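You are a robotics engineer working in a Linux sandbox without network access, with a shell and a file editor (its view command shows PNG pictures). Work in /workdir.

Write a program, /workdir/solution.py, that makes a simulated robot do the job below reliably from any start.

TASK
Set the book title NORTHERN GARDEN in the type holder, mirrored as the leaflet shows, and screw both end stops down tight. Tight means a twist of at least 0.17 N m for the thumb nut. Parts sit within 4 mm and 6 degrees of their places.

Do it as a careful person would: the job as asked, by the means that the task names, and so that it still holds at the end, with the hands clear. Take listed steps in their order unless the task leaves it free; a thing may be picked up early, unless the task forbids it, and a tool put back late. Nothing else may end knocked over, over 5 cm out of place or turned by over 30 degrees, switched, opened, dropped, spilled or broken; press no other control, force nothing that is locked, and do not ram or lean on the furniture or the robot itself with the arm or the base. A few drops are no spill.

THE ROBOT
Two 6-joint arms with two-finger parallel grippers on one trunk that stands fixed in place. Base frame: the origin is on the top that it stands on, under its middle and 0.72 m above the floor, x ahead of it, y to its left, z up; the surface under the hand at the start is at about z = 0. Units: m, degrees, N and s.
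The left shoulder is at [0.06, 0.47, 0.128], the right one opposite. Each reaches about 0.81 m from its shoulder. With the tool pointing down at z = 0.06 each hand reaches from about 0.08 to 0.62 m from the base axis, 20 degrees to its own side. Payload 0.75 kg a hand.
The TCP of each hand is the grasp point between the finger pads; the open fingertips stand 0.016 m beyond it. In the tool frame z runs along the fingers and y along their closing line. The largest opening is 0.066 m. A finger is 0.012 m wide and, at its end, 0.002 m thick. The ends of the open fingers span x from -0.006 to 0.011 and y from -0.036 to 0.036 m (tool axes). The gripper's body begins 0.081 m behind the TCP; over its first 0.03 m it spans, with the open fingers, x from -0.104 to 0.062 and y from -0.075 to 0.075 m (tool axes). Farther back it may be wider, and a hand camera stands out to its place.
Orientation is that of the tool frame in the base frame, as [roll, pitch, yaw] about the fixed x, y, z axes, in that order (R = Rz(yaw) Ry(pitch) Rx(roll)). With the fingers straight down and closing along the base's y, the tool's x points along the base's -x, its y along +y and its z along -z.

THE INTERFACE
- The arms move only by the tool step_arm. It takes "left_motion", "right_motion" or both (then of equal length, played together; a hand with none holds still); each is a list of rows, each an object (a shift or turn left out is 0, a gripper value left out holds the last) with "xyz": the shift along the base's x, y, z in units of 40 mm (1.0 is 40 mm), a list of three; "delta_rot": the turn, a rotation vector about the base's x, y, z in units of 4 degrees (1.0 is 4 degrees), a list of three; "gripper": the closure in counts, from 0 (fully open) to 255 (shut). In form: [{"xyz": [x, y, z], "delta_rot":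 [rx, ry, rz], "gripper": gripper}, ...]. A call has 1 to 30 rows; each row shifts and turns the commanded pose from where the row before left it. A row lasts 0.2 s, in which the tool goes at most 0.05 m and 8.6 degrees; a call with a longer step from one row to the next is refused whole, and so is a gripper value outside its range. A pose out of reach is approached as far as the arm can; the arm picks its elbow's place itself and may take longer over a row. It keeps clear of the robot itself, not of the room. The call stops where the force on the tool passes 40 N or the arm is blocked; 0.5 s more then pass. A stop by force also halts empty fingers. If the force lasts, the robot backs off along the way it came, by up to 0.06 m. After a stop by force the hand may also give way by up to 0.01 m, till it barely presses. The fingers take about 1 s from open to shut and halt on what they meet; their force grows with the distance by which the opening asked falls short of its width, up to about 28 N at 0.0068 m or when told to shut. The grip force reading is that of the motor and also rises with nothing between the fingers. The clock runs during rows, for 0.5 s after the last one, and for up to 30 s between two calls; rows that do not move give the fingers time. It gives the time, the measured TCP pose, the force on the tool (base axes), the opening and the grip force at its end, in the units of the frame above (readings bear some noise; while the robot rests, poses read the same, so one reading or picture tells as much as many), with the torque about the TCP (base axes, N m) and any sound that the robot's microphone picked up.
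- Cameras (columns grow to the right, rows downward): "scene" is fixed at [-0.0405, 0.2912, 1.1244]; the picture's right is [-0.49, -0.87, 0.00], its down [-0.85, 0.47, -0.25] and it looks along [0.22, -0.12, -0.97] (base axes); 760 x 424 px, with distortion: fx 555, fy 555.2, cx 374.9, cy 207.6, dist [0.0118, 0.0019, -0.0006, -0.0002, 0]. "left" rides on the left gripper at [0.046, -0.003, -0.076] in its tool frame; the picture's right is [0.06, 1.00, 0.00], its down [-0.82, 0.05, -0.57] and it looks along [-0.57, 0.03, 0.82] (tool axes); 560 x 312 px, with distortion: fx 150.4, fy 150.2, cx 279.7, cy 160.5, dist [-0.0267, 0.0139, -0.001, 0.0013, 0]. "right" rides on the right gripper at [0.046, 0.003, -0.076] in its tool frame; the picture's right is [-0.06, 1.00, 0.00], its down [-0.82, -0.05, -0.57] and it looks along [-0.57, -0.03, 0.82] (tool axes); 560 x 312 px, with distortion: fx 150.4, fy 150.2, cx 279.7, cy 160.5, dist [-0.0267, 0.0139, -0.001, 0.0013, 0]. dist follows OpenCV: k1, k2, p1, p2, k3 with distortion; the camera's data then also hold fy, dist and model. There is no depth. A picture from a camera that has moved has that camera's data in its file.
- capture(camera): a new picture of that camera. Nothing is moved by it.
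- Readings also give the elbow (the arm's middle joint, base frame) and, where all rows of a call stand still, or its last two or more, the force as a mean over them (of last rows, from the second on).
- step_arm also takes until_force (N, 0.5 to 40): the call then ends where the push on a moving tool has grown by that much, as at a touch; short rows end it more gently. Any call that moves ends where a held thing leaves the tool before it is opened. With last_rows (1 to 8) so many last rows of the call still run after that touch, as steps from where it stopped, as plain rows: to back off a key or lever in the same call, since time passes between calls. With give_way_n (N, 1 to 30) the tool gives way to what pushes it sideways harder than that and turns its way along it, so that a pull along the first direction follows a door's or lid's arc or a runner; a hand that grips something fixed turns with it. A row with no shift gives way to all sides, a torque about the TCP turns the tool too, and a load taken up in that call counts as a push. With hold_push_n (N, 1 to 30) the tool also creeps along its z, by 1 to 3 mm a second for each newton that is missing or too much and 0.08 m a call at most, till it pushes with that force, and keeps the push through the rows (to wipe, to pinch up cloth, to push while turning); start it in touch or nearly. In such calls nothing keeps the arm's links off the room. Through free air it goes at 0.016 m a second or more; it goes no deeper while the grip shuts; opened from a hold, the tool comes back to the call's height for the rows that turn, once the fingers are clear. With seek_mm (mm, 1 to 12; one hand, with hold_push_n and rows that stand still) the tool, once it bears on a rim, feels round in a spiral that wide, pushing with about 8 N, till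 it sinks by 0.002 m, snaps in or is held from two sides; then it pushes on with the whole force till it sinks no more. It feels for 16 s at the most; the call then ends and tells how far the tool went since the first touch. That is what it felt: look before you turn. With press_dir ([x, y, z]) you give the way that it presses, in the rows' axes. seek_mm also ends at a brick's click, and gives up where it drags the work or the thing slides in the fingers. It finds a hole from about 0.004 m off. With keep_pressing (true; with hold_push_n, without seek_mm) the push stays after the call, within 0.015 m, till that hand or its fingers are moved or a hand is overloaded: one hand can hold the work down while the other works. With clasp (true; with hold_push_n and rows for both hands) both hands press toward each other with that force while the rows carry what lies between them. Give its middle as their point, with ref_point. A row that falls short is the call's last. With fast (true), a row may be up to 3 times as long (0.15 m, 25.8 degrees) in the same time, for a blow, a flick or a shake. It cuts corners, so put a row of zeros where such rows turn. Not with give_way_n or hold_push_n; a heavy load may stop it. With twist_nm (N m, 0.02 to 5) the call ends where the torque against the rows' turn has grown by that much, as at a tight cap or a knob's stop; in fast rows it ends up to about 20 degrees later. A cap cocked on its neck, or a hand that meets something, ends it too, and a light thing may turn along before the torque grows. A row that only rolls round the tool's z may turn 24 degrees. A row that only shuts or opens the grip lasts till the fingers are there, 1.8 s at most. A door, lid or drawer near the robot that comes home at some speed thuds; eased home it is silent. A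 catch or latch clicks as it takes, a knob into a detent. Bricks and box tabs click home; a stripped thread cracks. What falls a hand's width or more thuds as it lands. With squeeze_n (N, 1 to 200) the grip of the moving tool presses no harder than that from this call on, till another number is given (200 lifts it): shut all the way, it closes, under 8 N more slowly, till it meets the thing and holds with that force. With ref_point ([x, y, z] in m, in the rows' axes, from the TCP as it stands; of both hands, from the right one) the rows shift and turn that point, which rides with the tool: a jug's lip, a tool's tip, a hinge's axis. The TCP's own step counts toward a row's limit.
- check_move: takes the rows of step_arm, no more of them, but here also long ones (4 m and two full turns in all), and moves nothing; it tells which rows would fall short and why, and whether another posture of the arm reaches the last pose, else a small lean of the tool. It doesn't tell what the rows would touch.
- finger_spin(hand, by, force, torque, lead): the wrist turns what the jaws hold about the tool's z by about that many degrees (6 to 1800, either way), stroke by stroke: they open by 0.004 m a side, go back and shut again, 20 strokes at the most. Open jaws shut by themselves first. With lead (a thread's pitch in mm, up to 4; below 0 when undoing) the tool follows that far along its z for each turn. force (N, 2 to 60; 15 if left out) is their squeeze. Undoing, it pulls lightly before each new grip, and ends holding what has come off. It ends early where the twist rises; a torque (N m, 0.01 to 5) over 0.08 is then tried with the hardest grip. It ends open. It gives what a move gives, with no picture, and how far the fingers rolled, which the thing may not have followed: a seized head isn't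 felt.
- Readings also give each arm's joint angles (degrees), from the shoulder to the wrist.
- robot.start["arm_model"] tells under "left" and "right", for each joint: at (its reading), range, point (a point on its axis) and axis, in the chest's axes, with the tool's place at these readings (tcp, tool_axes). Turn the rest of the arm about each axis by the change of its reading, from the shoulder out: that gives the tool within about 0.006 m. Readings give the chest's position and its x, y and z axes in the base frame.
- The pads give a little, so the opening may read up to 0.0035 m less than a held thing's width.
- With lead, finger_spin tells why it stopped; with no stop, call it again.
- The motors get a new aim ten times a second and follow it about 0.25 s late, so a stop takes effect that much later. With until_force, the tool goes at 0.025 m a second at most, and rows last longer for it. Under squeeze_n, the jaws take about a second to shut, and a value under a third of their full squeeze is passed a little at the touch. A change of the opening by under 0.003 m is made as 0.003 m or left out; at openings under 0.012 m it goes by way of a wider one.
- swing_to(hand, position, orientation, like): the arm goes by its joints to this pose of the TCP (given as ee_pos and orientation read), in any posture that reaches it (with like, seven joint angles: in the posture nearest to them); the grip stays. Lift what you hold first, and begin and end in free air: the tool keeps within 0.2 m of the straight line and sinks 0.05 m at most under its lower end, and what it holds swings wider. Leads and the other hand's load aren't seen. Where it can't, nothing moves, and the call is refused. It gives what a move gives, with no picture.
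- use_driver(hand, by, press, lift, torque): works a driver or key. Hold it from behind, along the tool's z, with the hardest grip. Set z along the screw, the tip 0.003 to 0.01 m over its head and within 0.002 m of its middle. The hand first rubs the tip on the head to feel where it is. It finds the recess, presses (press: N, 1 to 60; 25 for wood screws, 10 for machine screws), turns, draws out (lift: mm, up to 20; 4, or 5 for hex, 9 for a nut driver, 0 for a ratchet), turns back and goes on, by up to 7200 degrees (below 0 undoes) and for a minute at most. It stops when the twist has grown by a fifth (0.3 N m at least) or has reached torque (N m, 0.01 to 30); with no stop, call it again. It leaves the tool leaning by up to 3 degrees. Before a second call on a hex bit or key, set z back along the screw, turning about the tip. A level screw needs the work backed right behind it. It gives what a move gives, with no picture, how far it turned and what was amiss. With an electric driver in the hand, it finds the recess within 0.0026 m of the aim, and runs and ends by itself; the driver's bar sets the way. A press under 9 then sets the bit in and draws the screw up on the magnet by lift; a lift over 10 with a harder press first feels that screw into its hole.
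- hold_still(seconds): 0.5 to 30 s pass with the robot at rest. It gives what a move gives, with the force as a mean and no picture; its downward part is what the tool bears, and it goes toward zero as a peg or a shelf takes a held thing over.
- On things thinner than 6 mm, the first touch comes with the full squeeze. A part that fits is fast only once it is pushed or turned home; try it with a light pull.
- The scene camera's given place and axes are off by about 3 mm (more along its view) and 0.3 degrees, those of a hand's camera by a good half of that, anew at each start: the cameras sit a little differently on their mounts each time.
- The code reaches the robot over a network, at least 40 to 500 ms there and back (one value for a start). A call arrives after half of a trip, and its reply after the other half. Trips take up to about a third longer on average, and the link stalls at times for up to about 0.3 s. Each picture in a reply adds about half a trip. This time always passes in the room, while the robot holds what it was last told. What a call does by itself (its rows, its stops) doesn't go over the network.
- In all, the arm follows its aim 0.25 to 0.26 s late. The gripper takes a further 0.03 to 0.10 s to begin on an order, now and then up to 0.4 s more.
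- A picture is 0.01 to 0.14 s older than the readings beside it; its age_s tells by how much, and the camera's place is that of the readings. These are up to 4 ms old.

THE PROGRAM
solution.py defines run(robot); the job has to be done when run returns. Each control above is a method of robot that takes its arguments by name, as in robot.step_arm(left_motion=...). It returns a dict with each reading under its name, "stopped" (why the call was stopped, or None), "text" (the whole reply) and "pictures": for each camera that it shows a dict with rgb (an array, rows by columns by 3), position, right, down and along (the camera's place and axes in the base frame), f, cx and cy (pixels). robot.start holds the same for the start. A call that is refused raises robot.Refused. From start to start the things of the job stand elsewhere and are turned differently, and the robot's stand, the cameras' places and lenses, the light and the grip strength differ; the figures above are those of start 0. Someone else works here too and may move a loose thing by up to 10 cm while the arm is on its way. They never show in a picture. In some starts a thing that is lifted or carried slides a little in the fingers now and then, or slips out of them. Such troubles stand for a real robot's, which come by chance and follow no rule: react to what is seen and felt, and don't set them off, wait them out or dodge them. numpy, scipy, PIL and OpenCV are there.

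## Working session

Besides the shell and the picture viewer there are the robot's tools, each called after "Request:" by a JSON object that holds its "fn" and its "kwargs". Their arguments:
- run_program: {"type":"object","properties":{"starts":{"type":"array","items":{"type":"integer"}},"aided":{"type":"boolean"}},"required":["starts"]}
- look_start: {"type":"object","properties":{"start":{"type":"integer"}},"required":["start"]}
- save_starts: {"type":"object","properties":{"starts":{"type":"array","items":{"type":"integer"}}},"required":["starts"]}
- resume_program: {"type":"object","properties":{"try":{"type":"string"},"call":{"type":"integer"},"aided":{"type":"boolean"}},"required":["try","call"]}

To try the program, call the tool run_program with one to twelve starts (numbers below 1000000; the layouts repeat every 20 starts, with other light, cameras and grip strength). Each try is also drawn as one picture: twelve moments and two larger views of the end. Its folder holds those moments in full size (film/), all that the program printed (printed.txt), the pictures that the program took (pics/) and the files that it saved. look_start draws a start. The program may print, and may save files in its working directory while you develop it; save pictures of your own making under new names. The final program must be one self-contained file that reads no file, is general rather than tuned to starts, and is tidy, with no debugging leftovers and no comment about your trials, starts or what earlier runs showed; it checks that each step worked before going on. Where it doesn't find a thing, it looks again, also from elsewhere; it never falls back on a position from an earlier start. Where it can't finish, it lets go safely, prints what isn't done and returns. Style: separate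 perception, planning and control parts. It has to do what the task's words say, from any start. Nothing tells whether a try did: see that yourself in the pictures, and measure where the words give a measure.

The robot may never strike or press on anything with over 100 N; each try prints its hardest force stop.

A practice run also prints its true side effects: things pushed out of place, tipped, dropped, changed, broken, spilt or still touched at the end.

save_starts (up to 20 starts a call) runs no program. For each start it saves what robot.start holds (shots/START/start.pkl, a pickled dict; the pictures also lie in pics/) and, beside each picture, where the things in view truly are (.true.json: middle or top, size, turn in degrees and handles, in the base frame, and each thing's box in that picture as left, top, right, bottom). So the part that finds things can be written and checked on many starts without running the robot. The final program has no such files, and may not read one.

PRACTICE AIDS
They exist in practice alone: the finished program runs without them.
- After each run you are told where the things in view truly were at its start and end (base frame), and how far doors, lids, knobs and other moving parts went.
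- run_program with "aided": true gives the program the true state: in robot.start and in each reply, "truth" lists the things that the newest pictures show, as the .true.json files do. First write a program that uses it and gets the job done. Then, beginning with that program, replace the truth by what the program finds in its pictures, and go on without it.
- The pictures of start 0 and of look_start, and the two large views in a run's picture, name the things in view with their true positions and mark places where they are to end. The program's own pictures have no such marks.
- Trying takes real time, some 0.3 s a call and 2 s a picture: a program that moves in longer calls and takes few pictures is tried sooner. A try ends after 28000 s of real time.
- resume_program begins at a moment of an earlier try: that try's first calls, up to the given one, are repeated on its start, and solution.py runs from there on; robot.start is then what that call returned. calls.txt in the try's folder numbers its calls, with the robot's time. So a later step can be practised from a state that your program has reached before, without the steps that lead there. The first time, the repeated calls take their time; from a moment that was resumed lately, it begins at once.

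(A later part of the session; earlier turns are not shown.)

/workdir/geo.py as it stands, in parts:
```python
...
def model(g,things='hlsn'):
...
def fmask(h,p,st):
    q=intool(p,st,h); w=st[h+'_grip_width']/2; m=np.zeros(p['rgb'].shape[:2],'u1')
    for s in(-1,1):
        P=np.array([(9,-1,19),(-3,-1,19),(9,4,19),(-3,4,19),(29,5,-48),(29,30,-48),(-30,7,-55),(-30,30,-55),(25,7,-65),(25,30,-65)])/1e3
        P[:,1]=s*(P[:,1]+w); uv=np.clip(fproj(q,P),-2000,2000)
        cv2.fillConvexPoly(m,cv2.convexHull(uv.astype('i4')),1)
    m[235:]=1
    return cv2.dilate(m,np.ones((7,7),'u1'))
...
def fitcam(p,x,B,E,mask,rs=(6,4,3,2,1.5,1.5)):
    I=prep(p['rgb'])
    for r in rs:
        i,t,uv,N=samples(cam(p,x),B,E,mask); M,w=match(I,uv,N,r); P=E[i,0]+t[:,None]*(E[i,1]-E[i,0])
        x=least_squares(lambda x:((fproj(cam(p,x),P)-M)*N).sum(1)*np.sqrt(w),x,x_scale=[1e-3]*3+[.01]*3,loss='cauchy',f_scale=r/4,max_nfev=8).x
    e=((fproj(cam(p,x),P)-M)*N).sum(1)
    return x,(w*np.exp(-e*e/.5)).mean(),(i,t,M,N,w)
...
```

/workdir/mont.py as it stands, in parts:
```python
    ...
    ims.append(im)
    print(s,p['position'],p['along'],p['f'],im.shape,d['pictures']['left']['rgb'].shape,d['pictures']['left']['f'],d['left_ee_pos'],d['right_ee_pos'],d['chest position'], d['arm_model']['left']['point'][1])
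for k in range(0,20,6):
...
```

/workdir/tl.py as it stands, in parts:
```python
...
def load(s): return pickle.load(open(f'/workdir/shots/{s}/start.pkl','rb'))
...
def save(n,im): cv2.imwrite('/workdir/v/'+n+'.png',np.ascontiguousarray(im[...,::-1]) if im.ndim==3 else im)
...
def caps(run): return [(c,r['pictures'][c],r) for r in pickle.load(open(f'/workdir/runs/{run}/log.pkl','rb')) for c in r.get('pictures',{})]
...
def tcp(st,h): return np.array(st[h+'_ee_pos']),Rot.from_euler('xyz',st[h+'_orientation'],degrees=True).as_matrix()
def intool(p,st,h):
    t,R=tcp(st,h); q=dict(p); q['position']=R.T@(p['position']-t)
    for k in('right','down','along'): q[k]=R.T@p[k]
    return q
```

View /workdir/v/a.png

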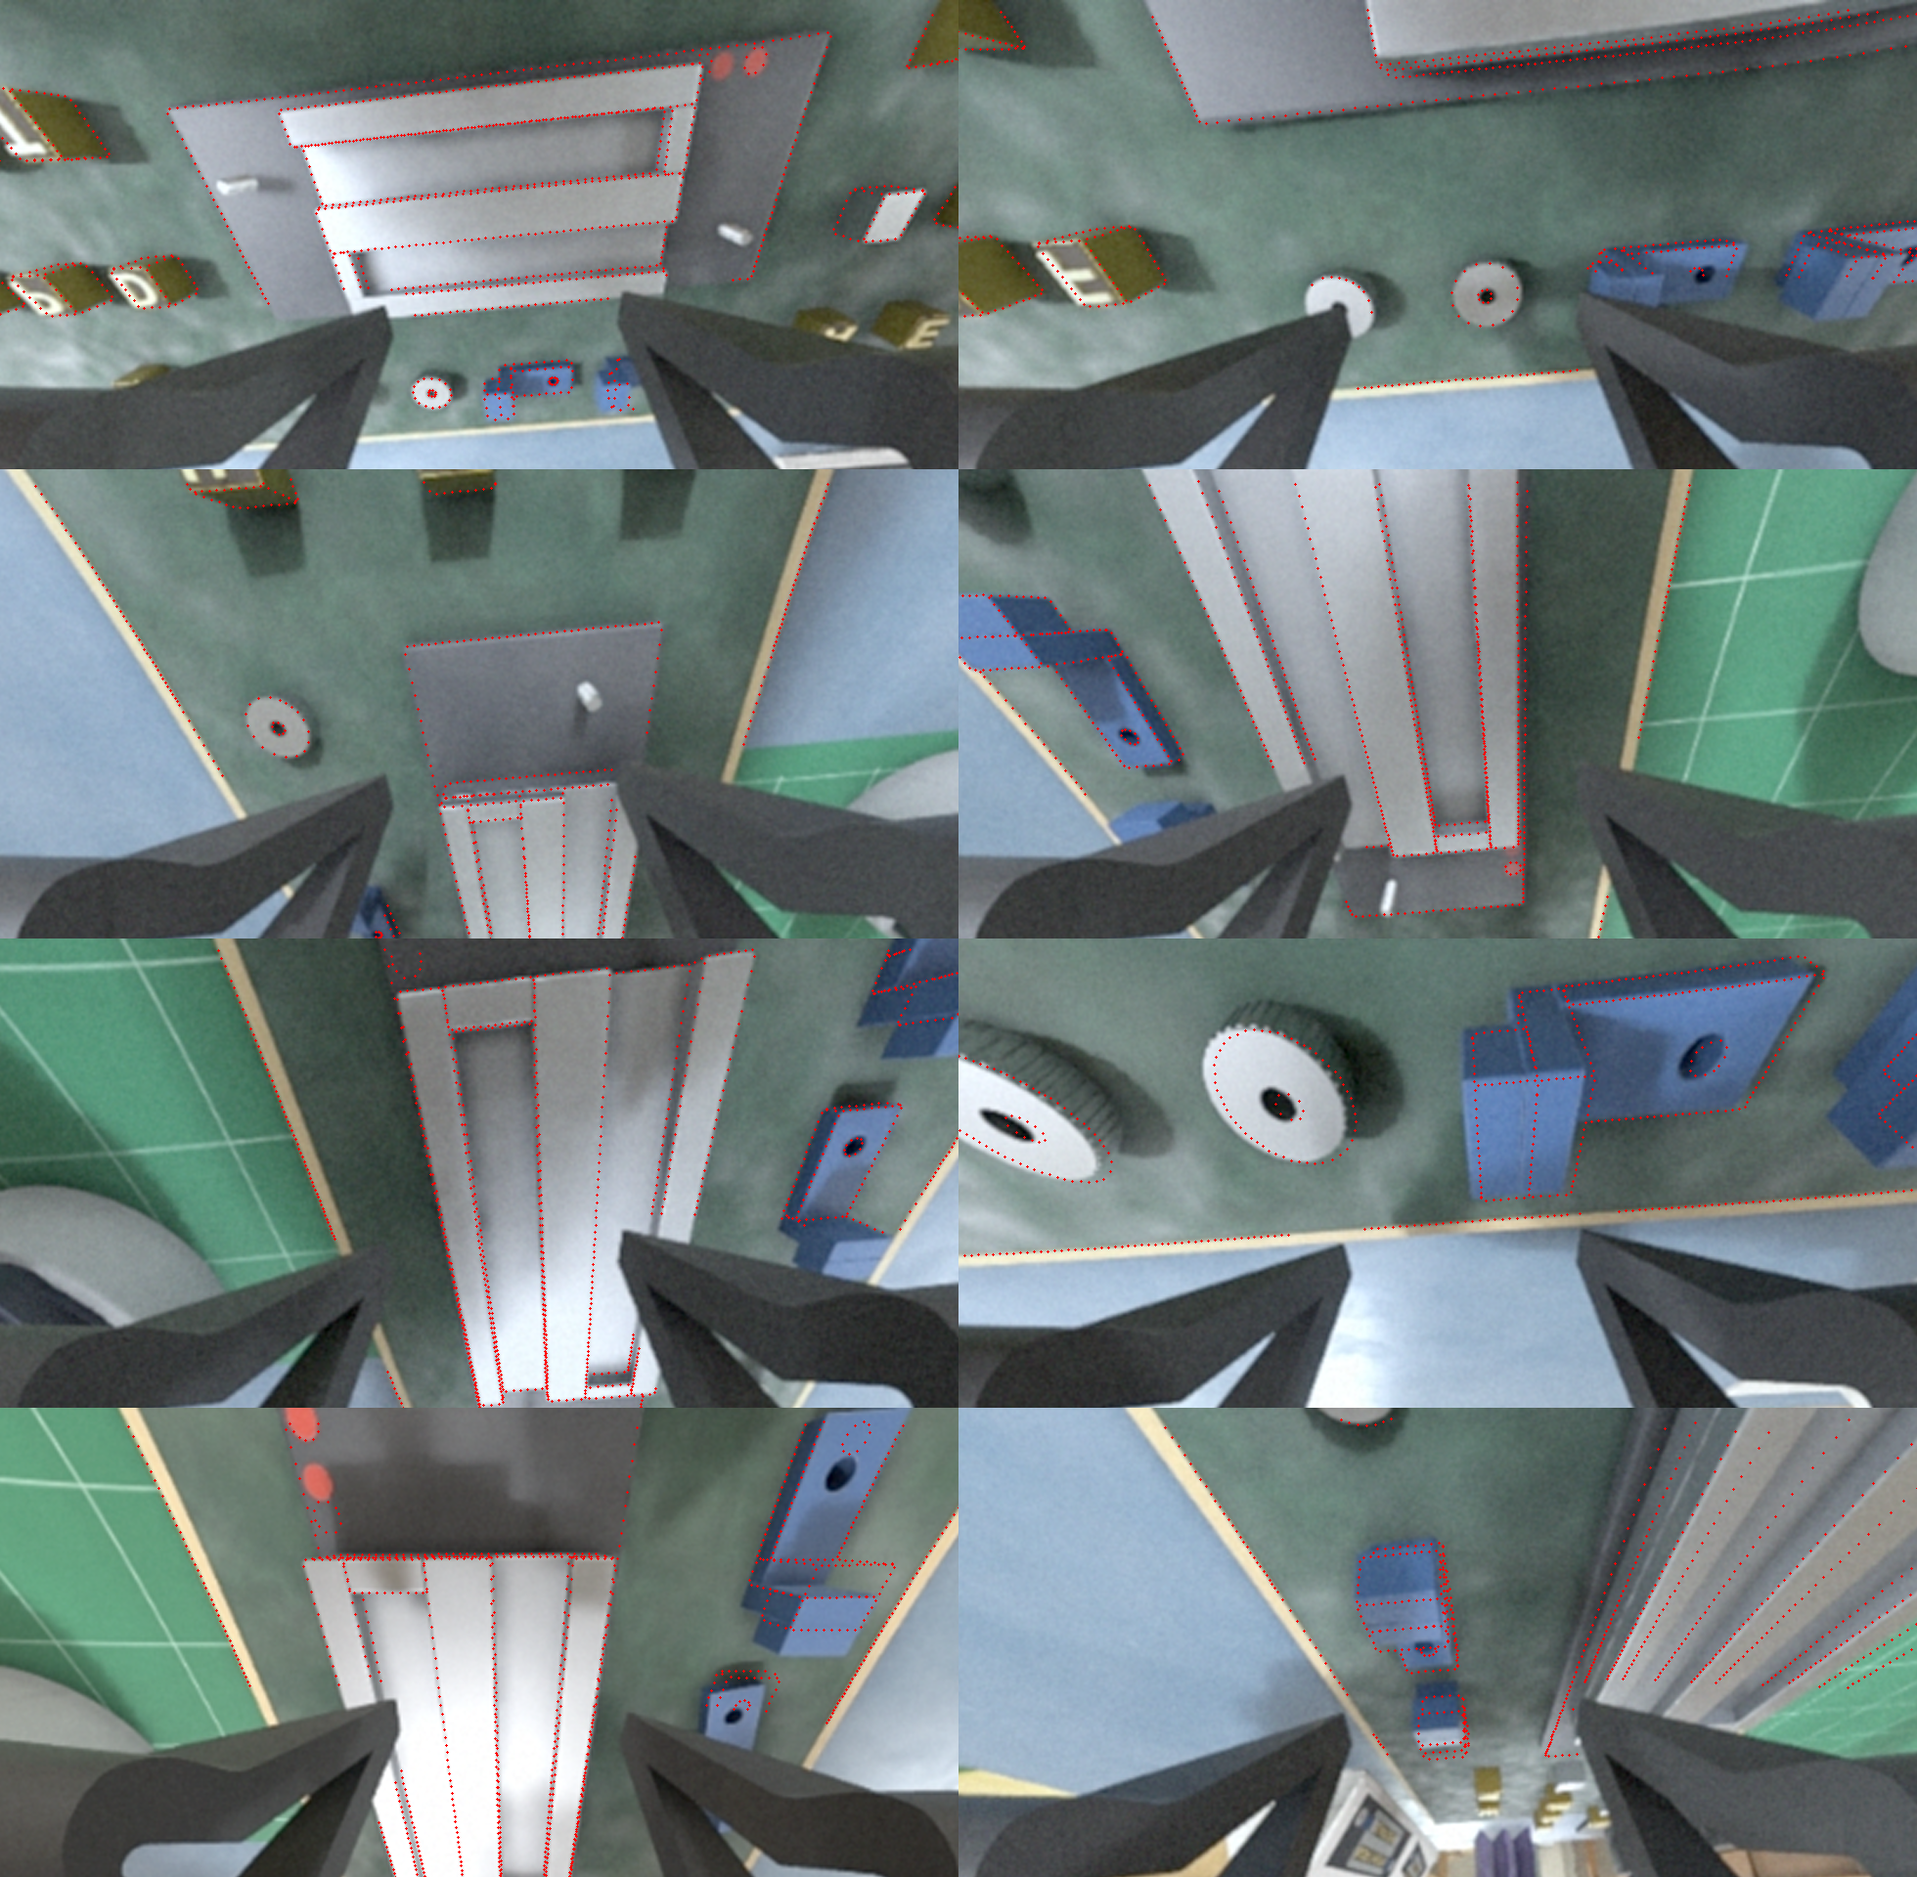

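```bash
cd /workdir; cat > cal4.py <<'E'
from geo import *
g,X=pickle.load(open('cal3.pkl','rb')); g['dy2']=94
C=caps('004_start0')[12:]+caps('005_start0')
B,E=model(g,'hlm')
C6=caps('006_start0'); x=X[14].copy(); X6=[]
for h,p,r in C6:
    x,s,_=fitcam(p,x,B,E,fmask(h,p,r['state']),rs=(3,2,1.5,1.5)); X6.append(x)
    print(p['position']*1e3,x[:3]*1e3,np.degrees(x[3:]),round(s,2))
AM=load(0)['arm_model']
def fk(h,q):
    m=AM[h]; R=np.eye(3);t=np.zeros(3);ax=[];pt=[]
    for j in (0,1,3,4,5,6):
        a=R@np.array(m['axis'][j]);a/=np.linalg.norm(a);p=R@np.array(m['point'][j])+t; ax.append(a);pt.append(p+[0,0,.128])
        Q=Rot.from_rotvec(a*np.radians(q[j]-m['at'][j])).as_matrix(); R=Q@R; t=Q@(t-p)+p
    return R@m['tcp']+t+[0,0,.128],R@np.array(m['tool_axes']).T,np.array(ax),np.array(pt)
for h in('right','left'):
    A=[];y=[];kk=[];fe=[]
    for k in X:
        if C[k][0]!=h or k in(4,17,18,19,20,26,28,29,30,31,32,33,34,52,53,60): continue
        p=C[k][1]; st=C[k][2]['state']; t,R,ax,pt=fk(h,st[h+'_joint angles']); c=p['position']; fe.append(t-st[h+'_ee_pos'])
        J=np.vstack([np.cross(ax,c-pt).T,ax.T]); Z=np.zeros((3,3))
        lev=[np.cross(t-pt[j],[0,0,-1])@ax[j] for j in range(6)]
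        A.append(np.hstack([J,np.vstack([R,Z]),np.vstack([Z,R]),J[:,1:3]*lev[1:3],np.vstack([np.eye(3),Z])])); y.append(X[k]); kk.append(k)
    A=np.array(A);y=np.array(y); w=np.r_[[1/3e-4]*3,[1/np.radians(.15)]*3]
    for name,pr in(('joints+mount',np.r_[[.04]*6,[.002]*3,[.004]*3,[1e-9]*5]),('+sag',np.r_[[.04]*6,[.002]*3,[.004]*3,[.05]*2,[1e-9]*3]),('+base',np.r_[[.04]*6,[.002]*3,[.004]*3,[.05]*2,[.003]*3])):
        M=(A*w[:,None]).reshape(-1,A.shape[2]); s=np.linalg.solve(M.T@M+np.diag(pr**-2),M.T@(y*w).ravel()); e=y-A@s
        print(h,name,np.degrees(s[:6]),s[6:9]*1e3,np.degrees(s[9:14]),s[14:]*1e3,'res',e[:,:3].std(0)*1e3,np.degrees(e[:,3:].std(0)))
    print('fk err',np.mean(fe,0)*1e3,np.std(fe,0)*1e3)
E
python3 cal4.py
```

```text
[220.8 -78.2 194.3] [-5.78  1.52  3.64] [ 1.03 -0.25 -1.5 ] 0.78
[220.5 -77.9 194.1] [-5.81  1.61  3.49] [ 1.02 -0.21 -1.44] 0.78
[219.3 -78.6 189.1] [-5.7   1.73  3.5 ] [ 1.01 -0.26 -1.42] 0.78
[219.3 -78.6 189.1] [-5.7   1.7   3.49] [ 1.02 -0.26 -1.42] 0.78
[219.6 -78.  185.7] [-5.76  1.8   3.23] [ 1.05 -0.24 -1.43] 0.78
[219.3 -78.2 179.7] [-5.83  1.94  3.42] [ 1.06 -0.19 -1.37] 0.77
[218.3 -78.8 180.9] [-5.84  1.8   3.24] [ 1.04 -0.25 -1.44] 0.78
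[218.5 -78.2 184.5] [-5.74  1.54  3.43] [ 1.02 -0.23 -1.43] 0.78
[218.6 -77.8 189.8] [-5.62  1.69  3.54] [ 1.02 -0.22 -1.4 ] 0.78
[218.6 -77.5 195.1] [-5.6   1.64  3.42] [ 1.01 -0.25 -1.41] 0.77
[219.1 -76.6 194.3] [-5.63  1.84  3.49] [ 1.01 -0.24 -1.41] 0.78
[218.7 -77.4 188.5] [-5.55  1.86  3.4 ] [ 1.03 -0.24 -1.42] 0.78
[218.8 -82.7 180.3] [-5.66  2.22  3.38] [ 0.96 -0.29 -1.46] 0.76
[218.8 -88.5 178.2] [-5.66  2.02  3.24] [ 0.96 -0.25 -1.41] 0.75
[218.5 -86.3 182.5] [-5.57  2.23  3.28] [ 0.99 -0.26 -1.45] 0.77
[219.5 -79.4 189.9] [-5.75  1.78  3.48] [ 1.03 -0.25 -1.44] 0.79
[220.4 -73.  190.5] [-5.84  2.01  3.47] [ 1.   -0.24 -1.43] 0.8
[219.4 -66.6 190.8] [-5.74  2.3   3.43] [ 0.96 -0.22 -1.43] 0.85
[218.  -69.6 184.4] [-5.69  2.37  3.32] [ 0.94 -0.22 -1.42] 0.82
[218.1 -74.5 177.1] [-5.49  1.95  3.49] [ 0.99 -0.28 -1.46] 0.78
[213.4 -75.7 177. ] [-5.64  1.92  3.63] [ 1.06 -0.26 -1.38] 0.76
[206.9 -75.2 177.4] [-5.46  2.03  3.31] [ 1.03 -0.23 -1.39] 0.71
[211.6 -76.8 178.5] [-5.7   1.34  3.3 ] [ 1.12 -0.24 -1.35] 0.74
[218.4 -78.2 181.6] [-5.66  1.91  3.5 ] [ 1.03 -0.23 -1.44] 0.78
[224.6 -78.2 185.7] [-5.97  1.85  3.59] [ 1.   -0.29 -1.47] 0.76
[230.8 -78.2 189.7] [-5.9   1.77  3.52] [ 1.05 -0.28 -1.41] 0.77
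[228.1 -76.9 189. ] [-6.01  1.54  3.39] [ 1.01 -0.28 -1.44] 0.75
[220.3 -76.5 185.5] [-5.58  1.88  3.46] [ 1.   -0.25 -1.46] 0.78
right joints+mount [ 0.29 -0.35 -0.51  0.22  0.09  1.64] [0.49 2.28 1.53] [ 0.07 -0.2   0.   -0.   -0.  ] [-0. -0. -0.] res [0.35 0.45 0.41] [0.17 0.1  0.14]
right +sag [ 0.29 -0.38 -0.37  0.22  0.11  1.64] [0.49 2.27 1.63] [ 0.07 -0.2   0.    0.05 -0.56] [-0. -0. -0.] res [0.35 0.45 0.42] [0.17 0.1  0.14]
right +base [ 0.1   0.14 -0.5   0.19 -0.01  1.46] [ 0.46  2.28 -0.84] [ 0.09 -0.19 -0.01 -0.51 -0.79] [-2.04 -0.34 -1.42] res [0.29 0.32 0.43] [0.14 0.09 0.13]
fk err [-0.03 -0.07 -0.05] [0.22 0.22 0.26]
left joints+mount [ 0.19 -0.2   0.53  0.76 -1.   -3.7 ] [ 1.33 -0.09 -2.92] [ 0.   -0.16 -0.    0.    0.  ] [-0.  0.  0.] res [0.46 0.86 0.86] [0.09 0.08 0.08]
left +sag [ 0.2  -1.5   0.06  0.74 -0.24 -3.67] [ 1.28 -0.14  2.23] [-0.06 -0.15  0.02  2.03 -0.  ] [-0.  0.  0.] res [0.39 0.57 0.5 ] [0.22 0.13 0.08]
left +base [-0.15 -0.25 -0.22  0.68 -0.5  -3.99] [ 1.27 -0.21 -0.5 ] [-0.05 -0.12  0.04  0.68 -0.8 ] [-3.91  1.46 -0.39] res [0.35 0.22 0.34] [0.09 0.08 0.09]
fk err [-0.01 -0.05  0.19] [0.23 0.18 0.29]
```

```bash
cd /workdir; cat > kin.py <<'E'
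from tl import *
np.set_printoptions(precision=2,suppress=True,linewidth=170)
JJ=[0,1,3,4,5,6]
class Kin:
    def __init__(s,start,h):
        m=start['arm_model'][h]; s.off=np.array(start['chest position'])
        s.at=np.radians(m['at'])[JJ]; s.ax=np.array(m['axis'])[JJ]; s.ax/=np.linalg.norm(s.ax,axis=1)[:,None]; s.pt=np.array(m['point'])[JJ]+s.off; s.t=m['tcp']+s.off; s.R=Rot.from_matrix(np.array(m['tool_axes']).T).as_matrix()
    def fk(s,q):
        R=np.eye(3);t=np.zeros(3);ax=[];pt=[]
        for j in range(6):
            a=R@s.ax[j];p=R@s.pt[j]+t; ax.append(a);pt.append(p)
            Q=Rot.from_rotvec(a*(q[j]-s.at[j])).as_matrix(); R=Q@R; t=Q@(t-p)+p
        P=R@s.t+t; ax=np.array(ax)
        return P,R@s.R,np.vstack([np.cross(ax,P-np.array(pt)).T,ax.T])
    def ik(s,p,R,q):
        q=q.copy()
        for _ in range(20):
            P,Q,J=s.fk(q); d=np.linalg.solve(J,np.r_[p-P,Rot.from_matrix(R@Q.T).as_rotvec()]); q+=d
            if abs(d).max()<1e-7: break
        return q
def plot(series,name,w=1500,h=200):
    rows=[]
    for label,ys in series:
        im=np.full((h,w,3),255,'u1'); lo=min(np.min(y) for y in ys); hi=max(np.max(y) for y in ys)+1e-9
        Y=lambda v:(h-8-(np.asarray(v)-lo)/(hi-lo)*(h-16))
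        if lo<0<hi: cv2.line(im,(0,int(Y(0))),(w,int(Y(0))),(200,200,200))
        for y,c in zip(ys,[(220,0,0),(0,140,0),(0,0,220),(0,0,0)]):
            cv2.polylines(im,[np.c_[np.linspace(5,w-5,len(y)),Y(y)].astype('i4')],False,c,1,cv2.LINE_AA)
        cv2.putText(im,f'{label} [{lo:.2f},{hi:.2f}]',(5,15),0,.5,(0,0,0)); im[-1]=0; rows.append(im)
    save(name,np.vstack(rows))
E
python3 - <<'E'
from kin import *
np.set_printoptions(precision=4)
for h in('left','right'):
    Q=[intool(load(s)['pictures'][h],load(s),h) for s in range(20)]
    for k in('position','right','along'): print(h,k,np.mean([q[k] for q in Q],0),np.std([q[k] for q in Q],0))
    print({(q['f'],q['cx'],q['cy'],q['fy'],tuple(q['dist'])) for q in Q}.__len__())
np.set_printoptions(precision=2)
K=Kin(load(0),'right'); o=pickle.load(open('runs/006_start0/out.pkl','rb'))
c=[];q=[];tau=[];qr=[]
for tag,p,R,s in o:
    q0=np.radians(s['right_joint angles'])[JJ]; qr.append(q0); c.append(K.ik(p,R,q0)); q.append(K.ik(*tcp(s,'right'),q0)); tau.append(K.fk(q0)[2].T@np.r_[s['right_ft_force'],s['right_ft_torque']])
c,q,qr=np.degrees(c),np.degrees(q),np.degrees(qr);tau=np.array(tau)
print('ik-reading',(q-qr).mean(0),(q-qr).std(0))
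S=[]
for j in range(6):
    e=c[:,j]-q[:,j]; a=np.polyfit(e,tau[:,j],1); print(j,a,np.std(tau[:,j]-np.polyval(a,e)))
    S.append((f'J{j} c(red) q(green)',[c[:,j],q[:,j]])); S.append((f'e{j}',[e]))
plot(S,'a',h=130)
E
```

```text
left position [ 0.0465 -0.0027 -0.0764] [0.0002 0.0003 0.0002]
left right [ 0.06    0.9982 -0.0001] [0.0009 0.0001 0.0013]
left along [-0.5742  0.0346  0.818 ] [0.0007 0.0012 0.0005]
1
right position [ 0.0463  0.0029 -0.0763] [0.0006 0.0005 0.0002]
right right [-0.0595  0.9982 -0.0002] [0.0009 0.0001 0.0012]
right along [-0.5741 -0.0341  0.8181] [0.0007 0.0014 0.0005]
1
ik-reading [ 0.01  0.02 -0.05  0.02  0.03  0.01] [0.03 0.04 0.05 0.05 0.05 0.05]
0 [-0.64  0.32] 0.23168392548111336
1 [-0.05  0.13] 0.6419313423491506
2 [-3.03  0.73] 0.8049234549750987
3 [0.05 0.06] 0.11197089820372452
4 [2.31 2.3 ] 0.6814447268923264
5 [-0.05  0.03] 0.019648382562385904
```

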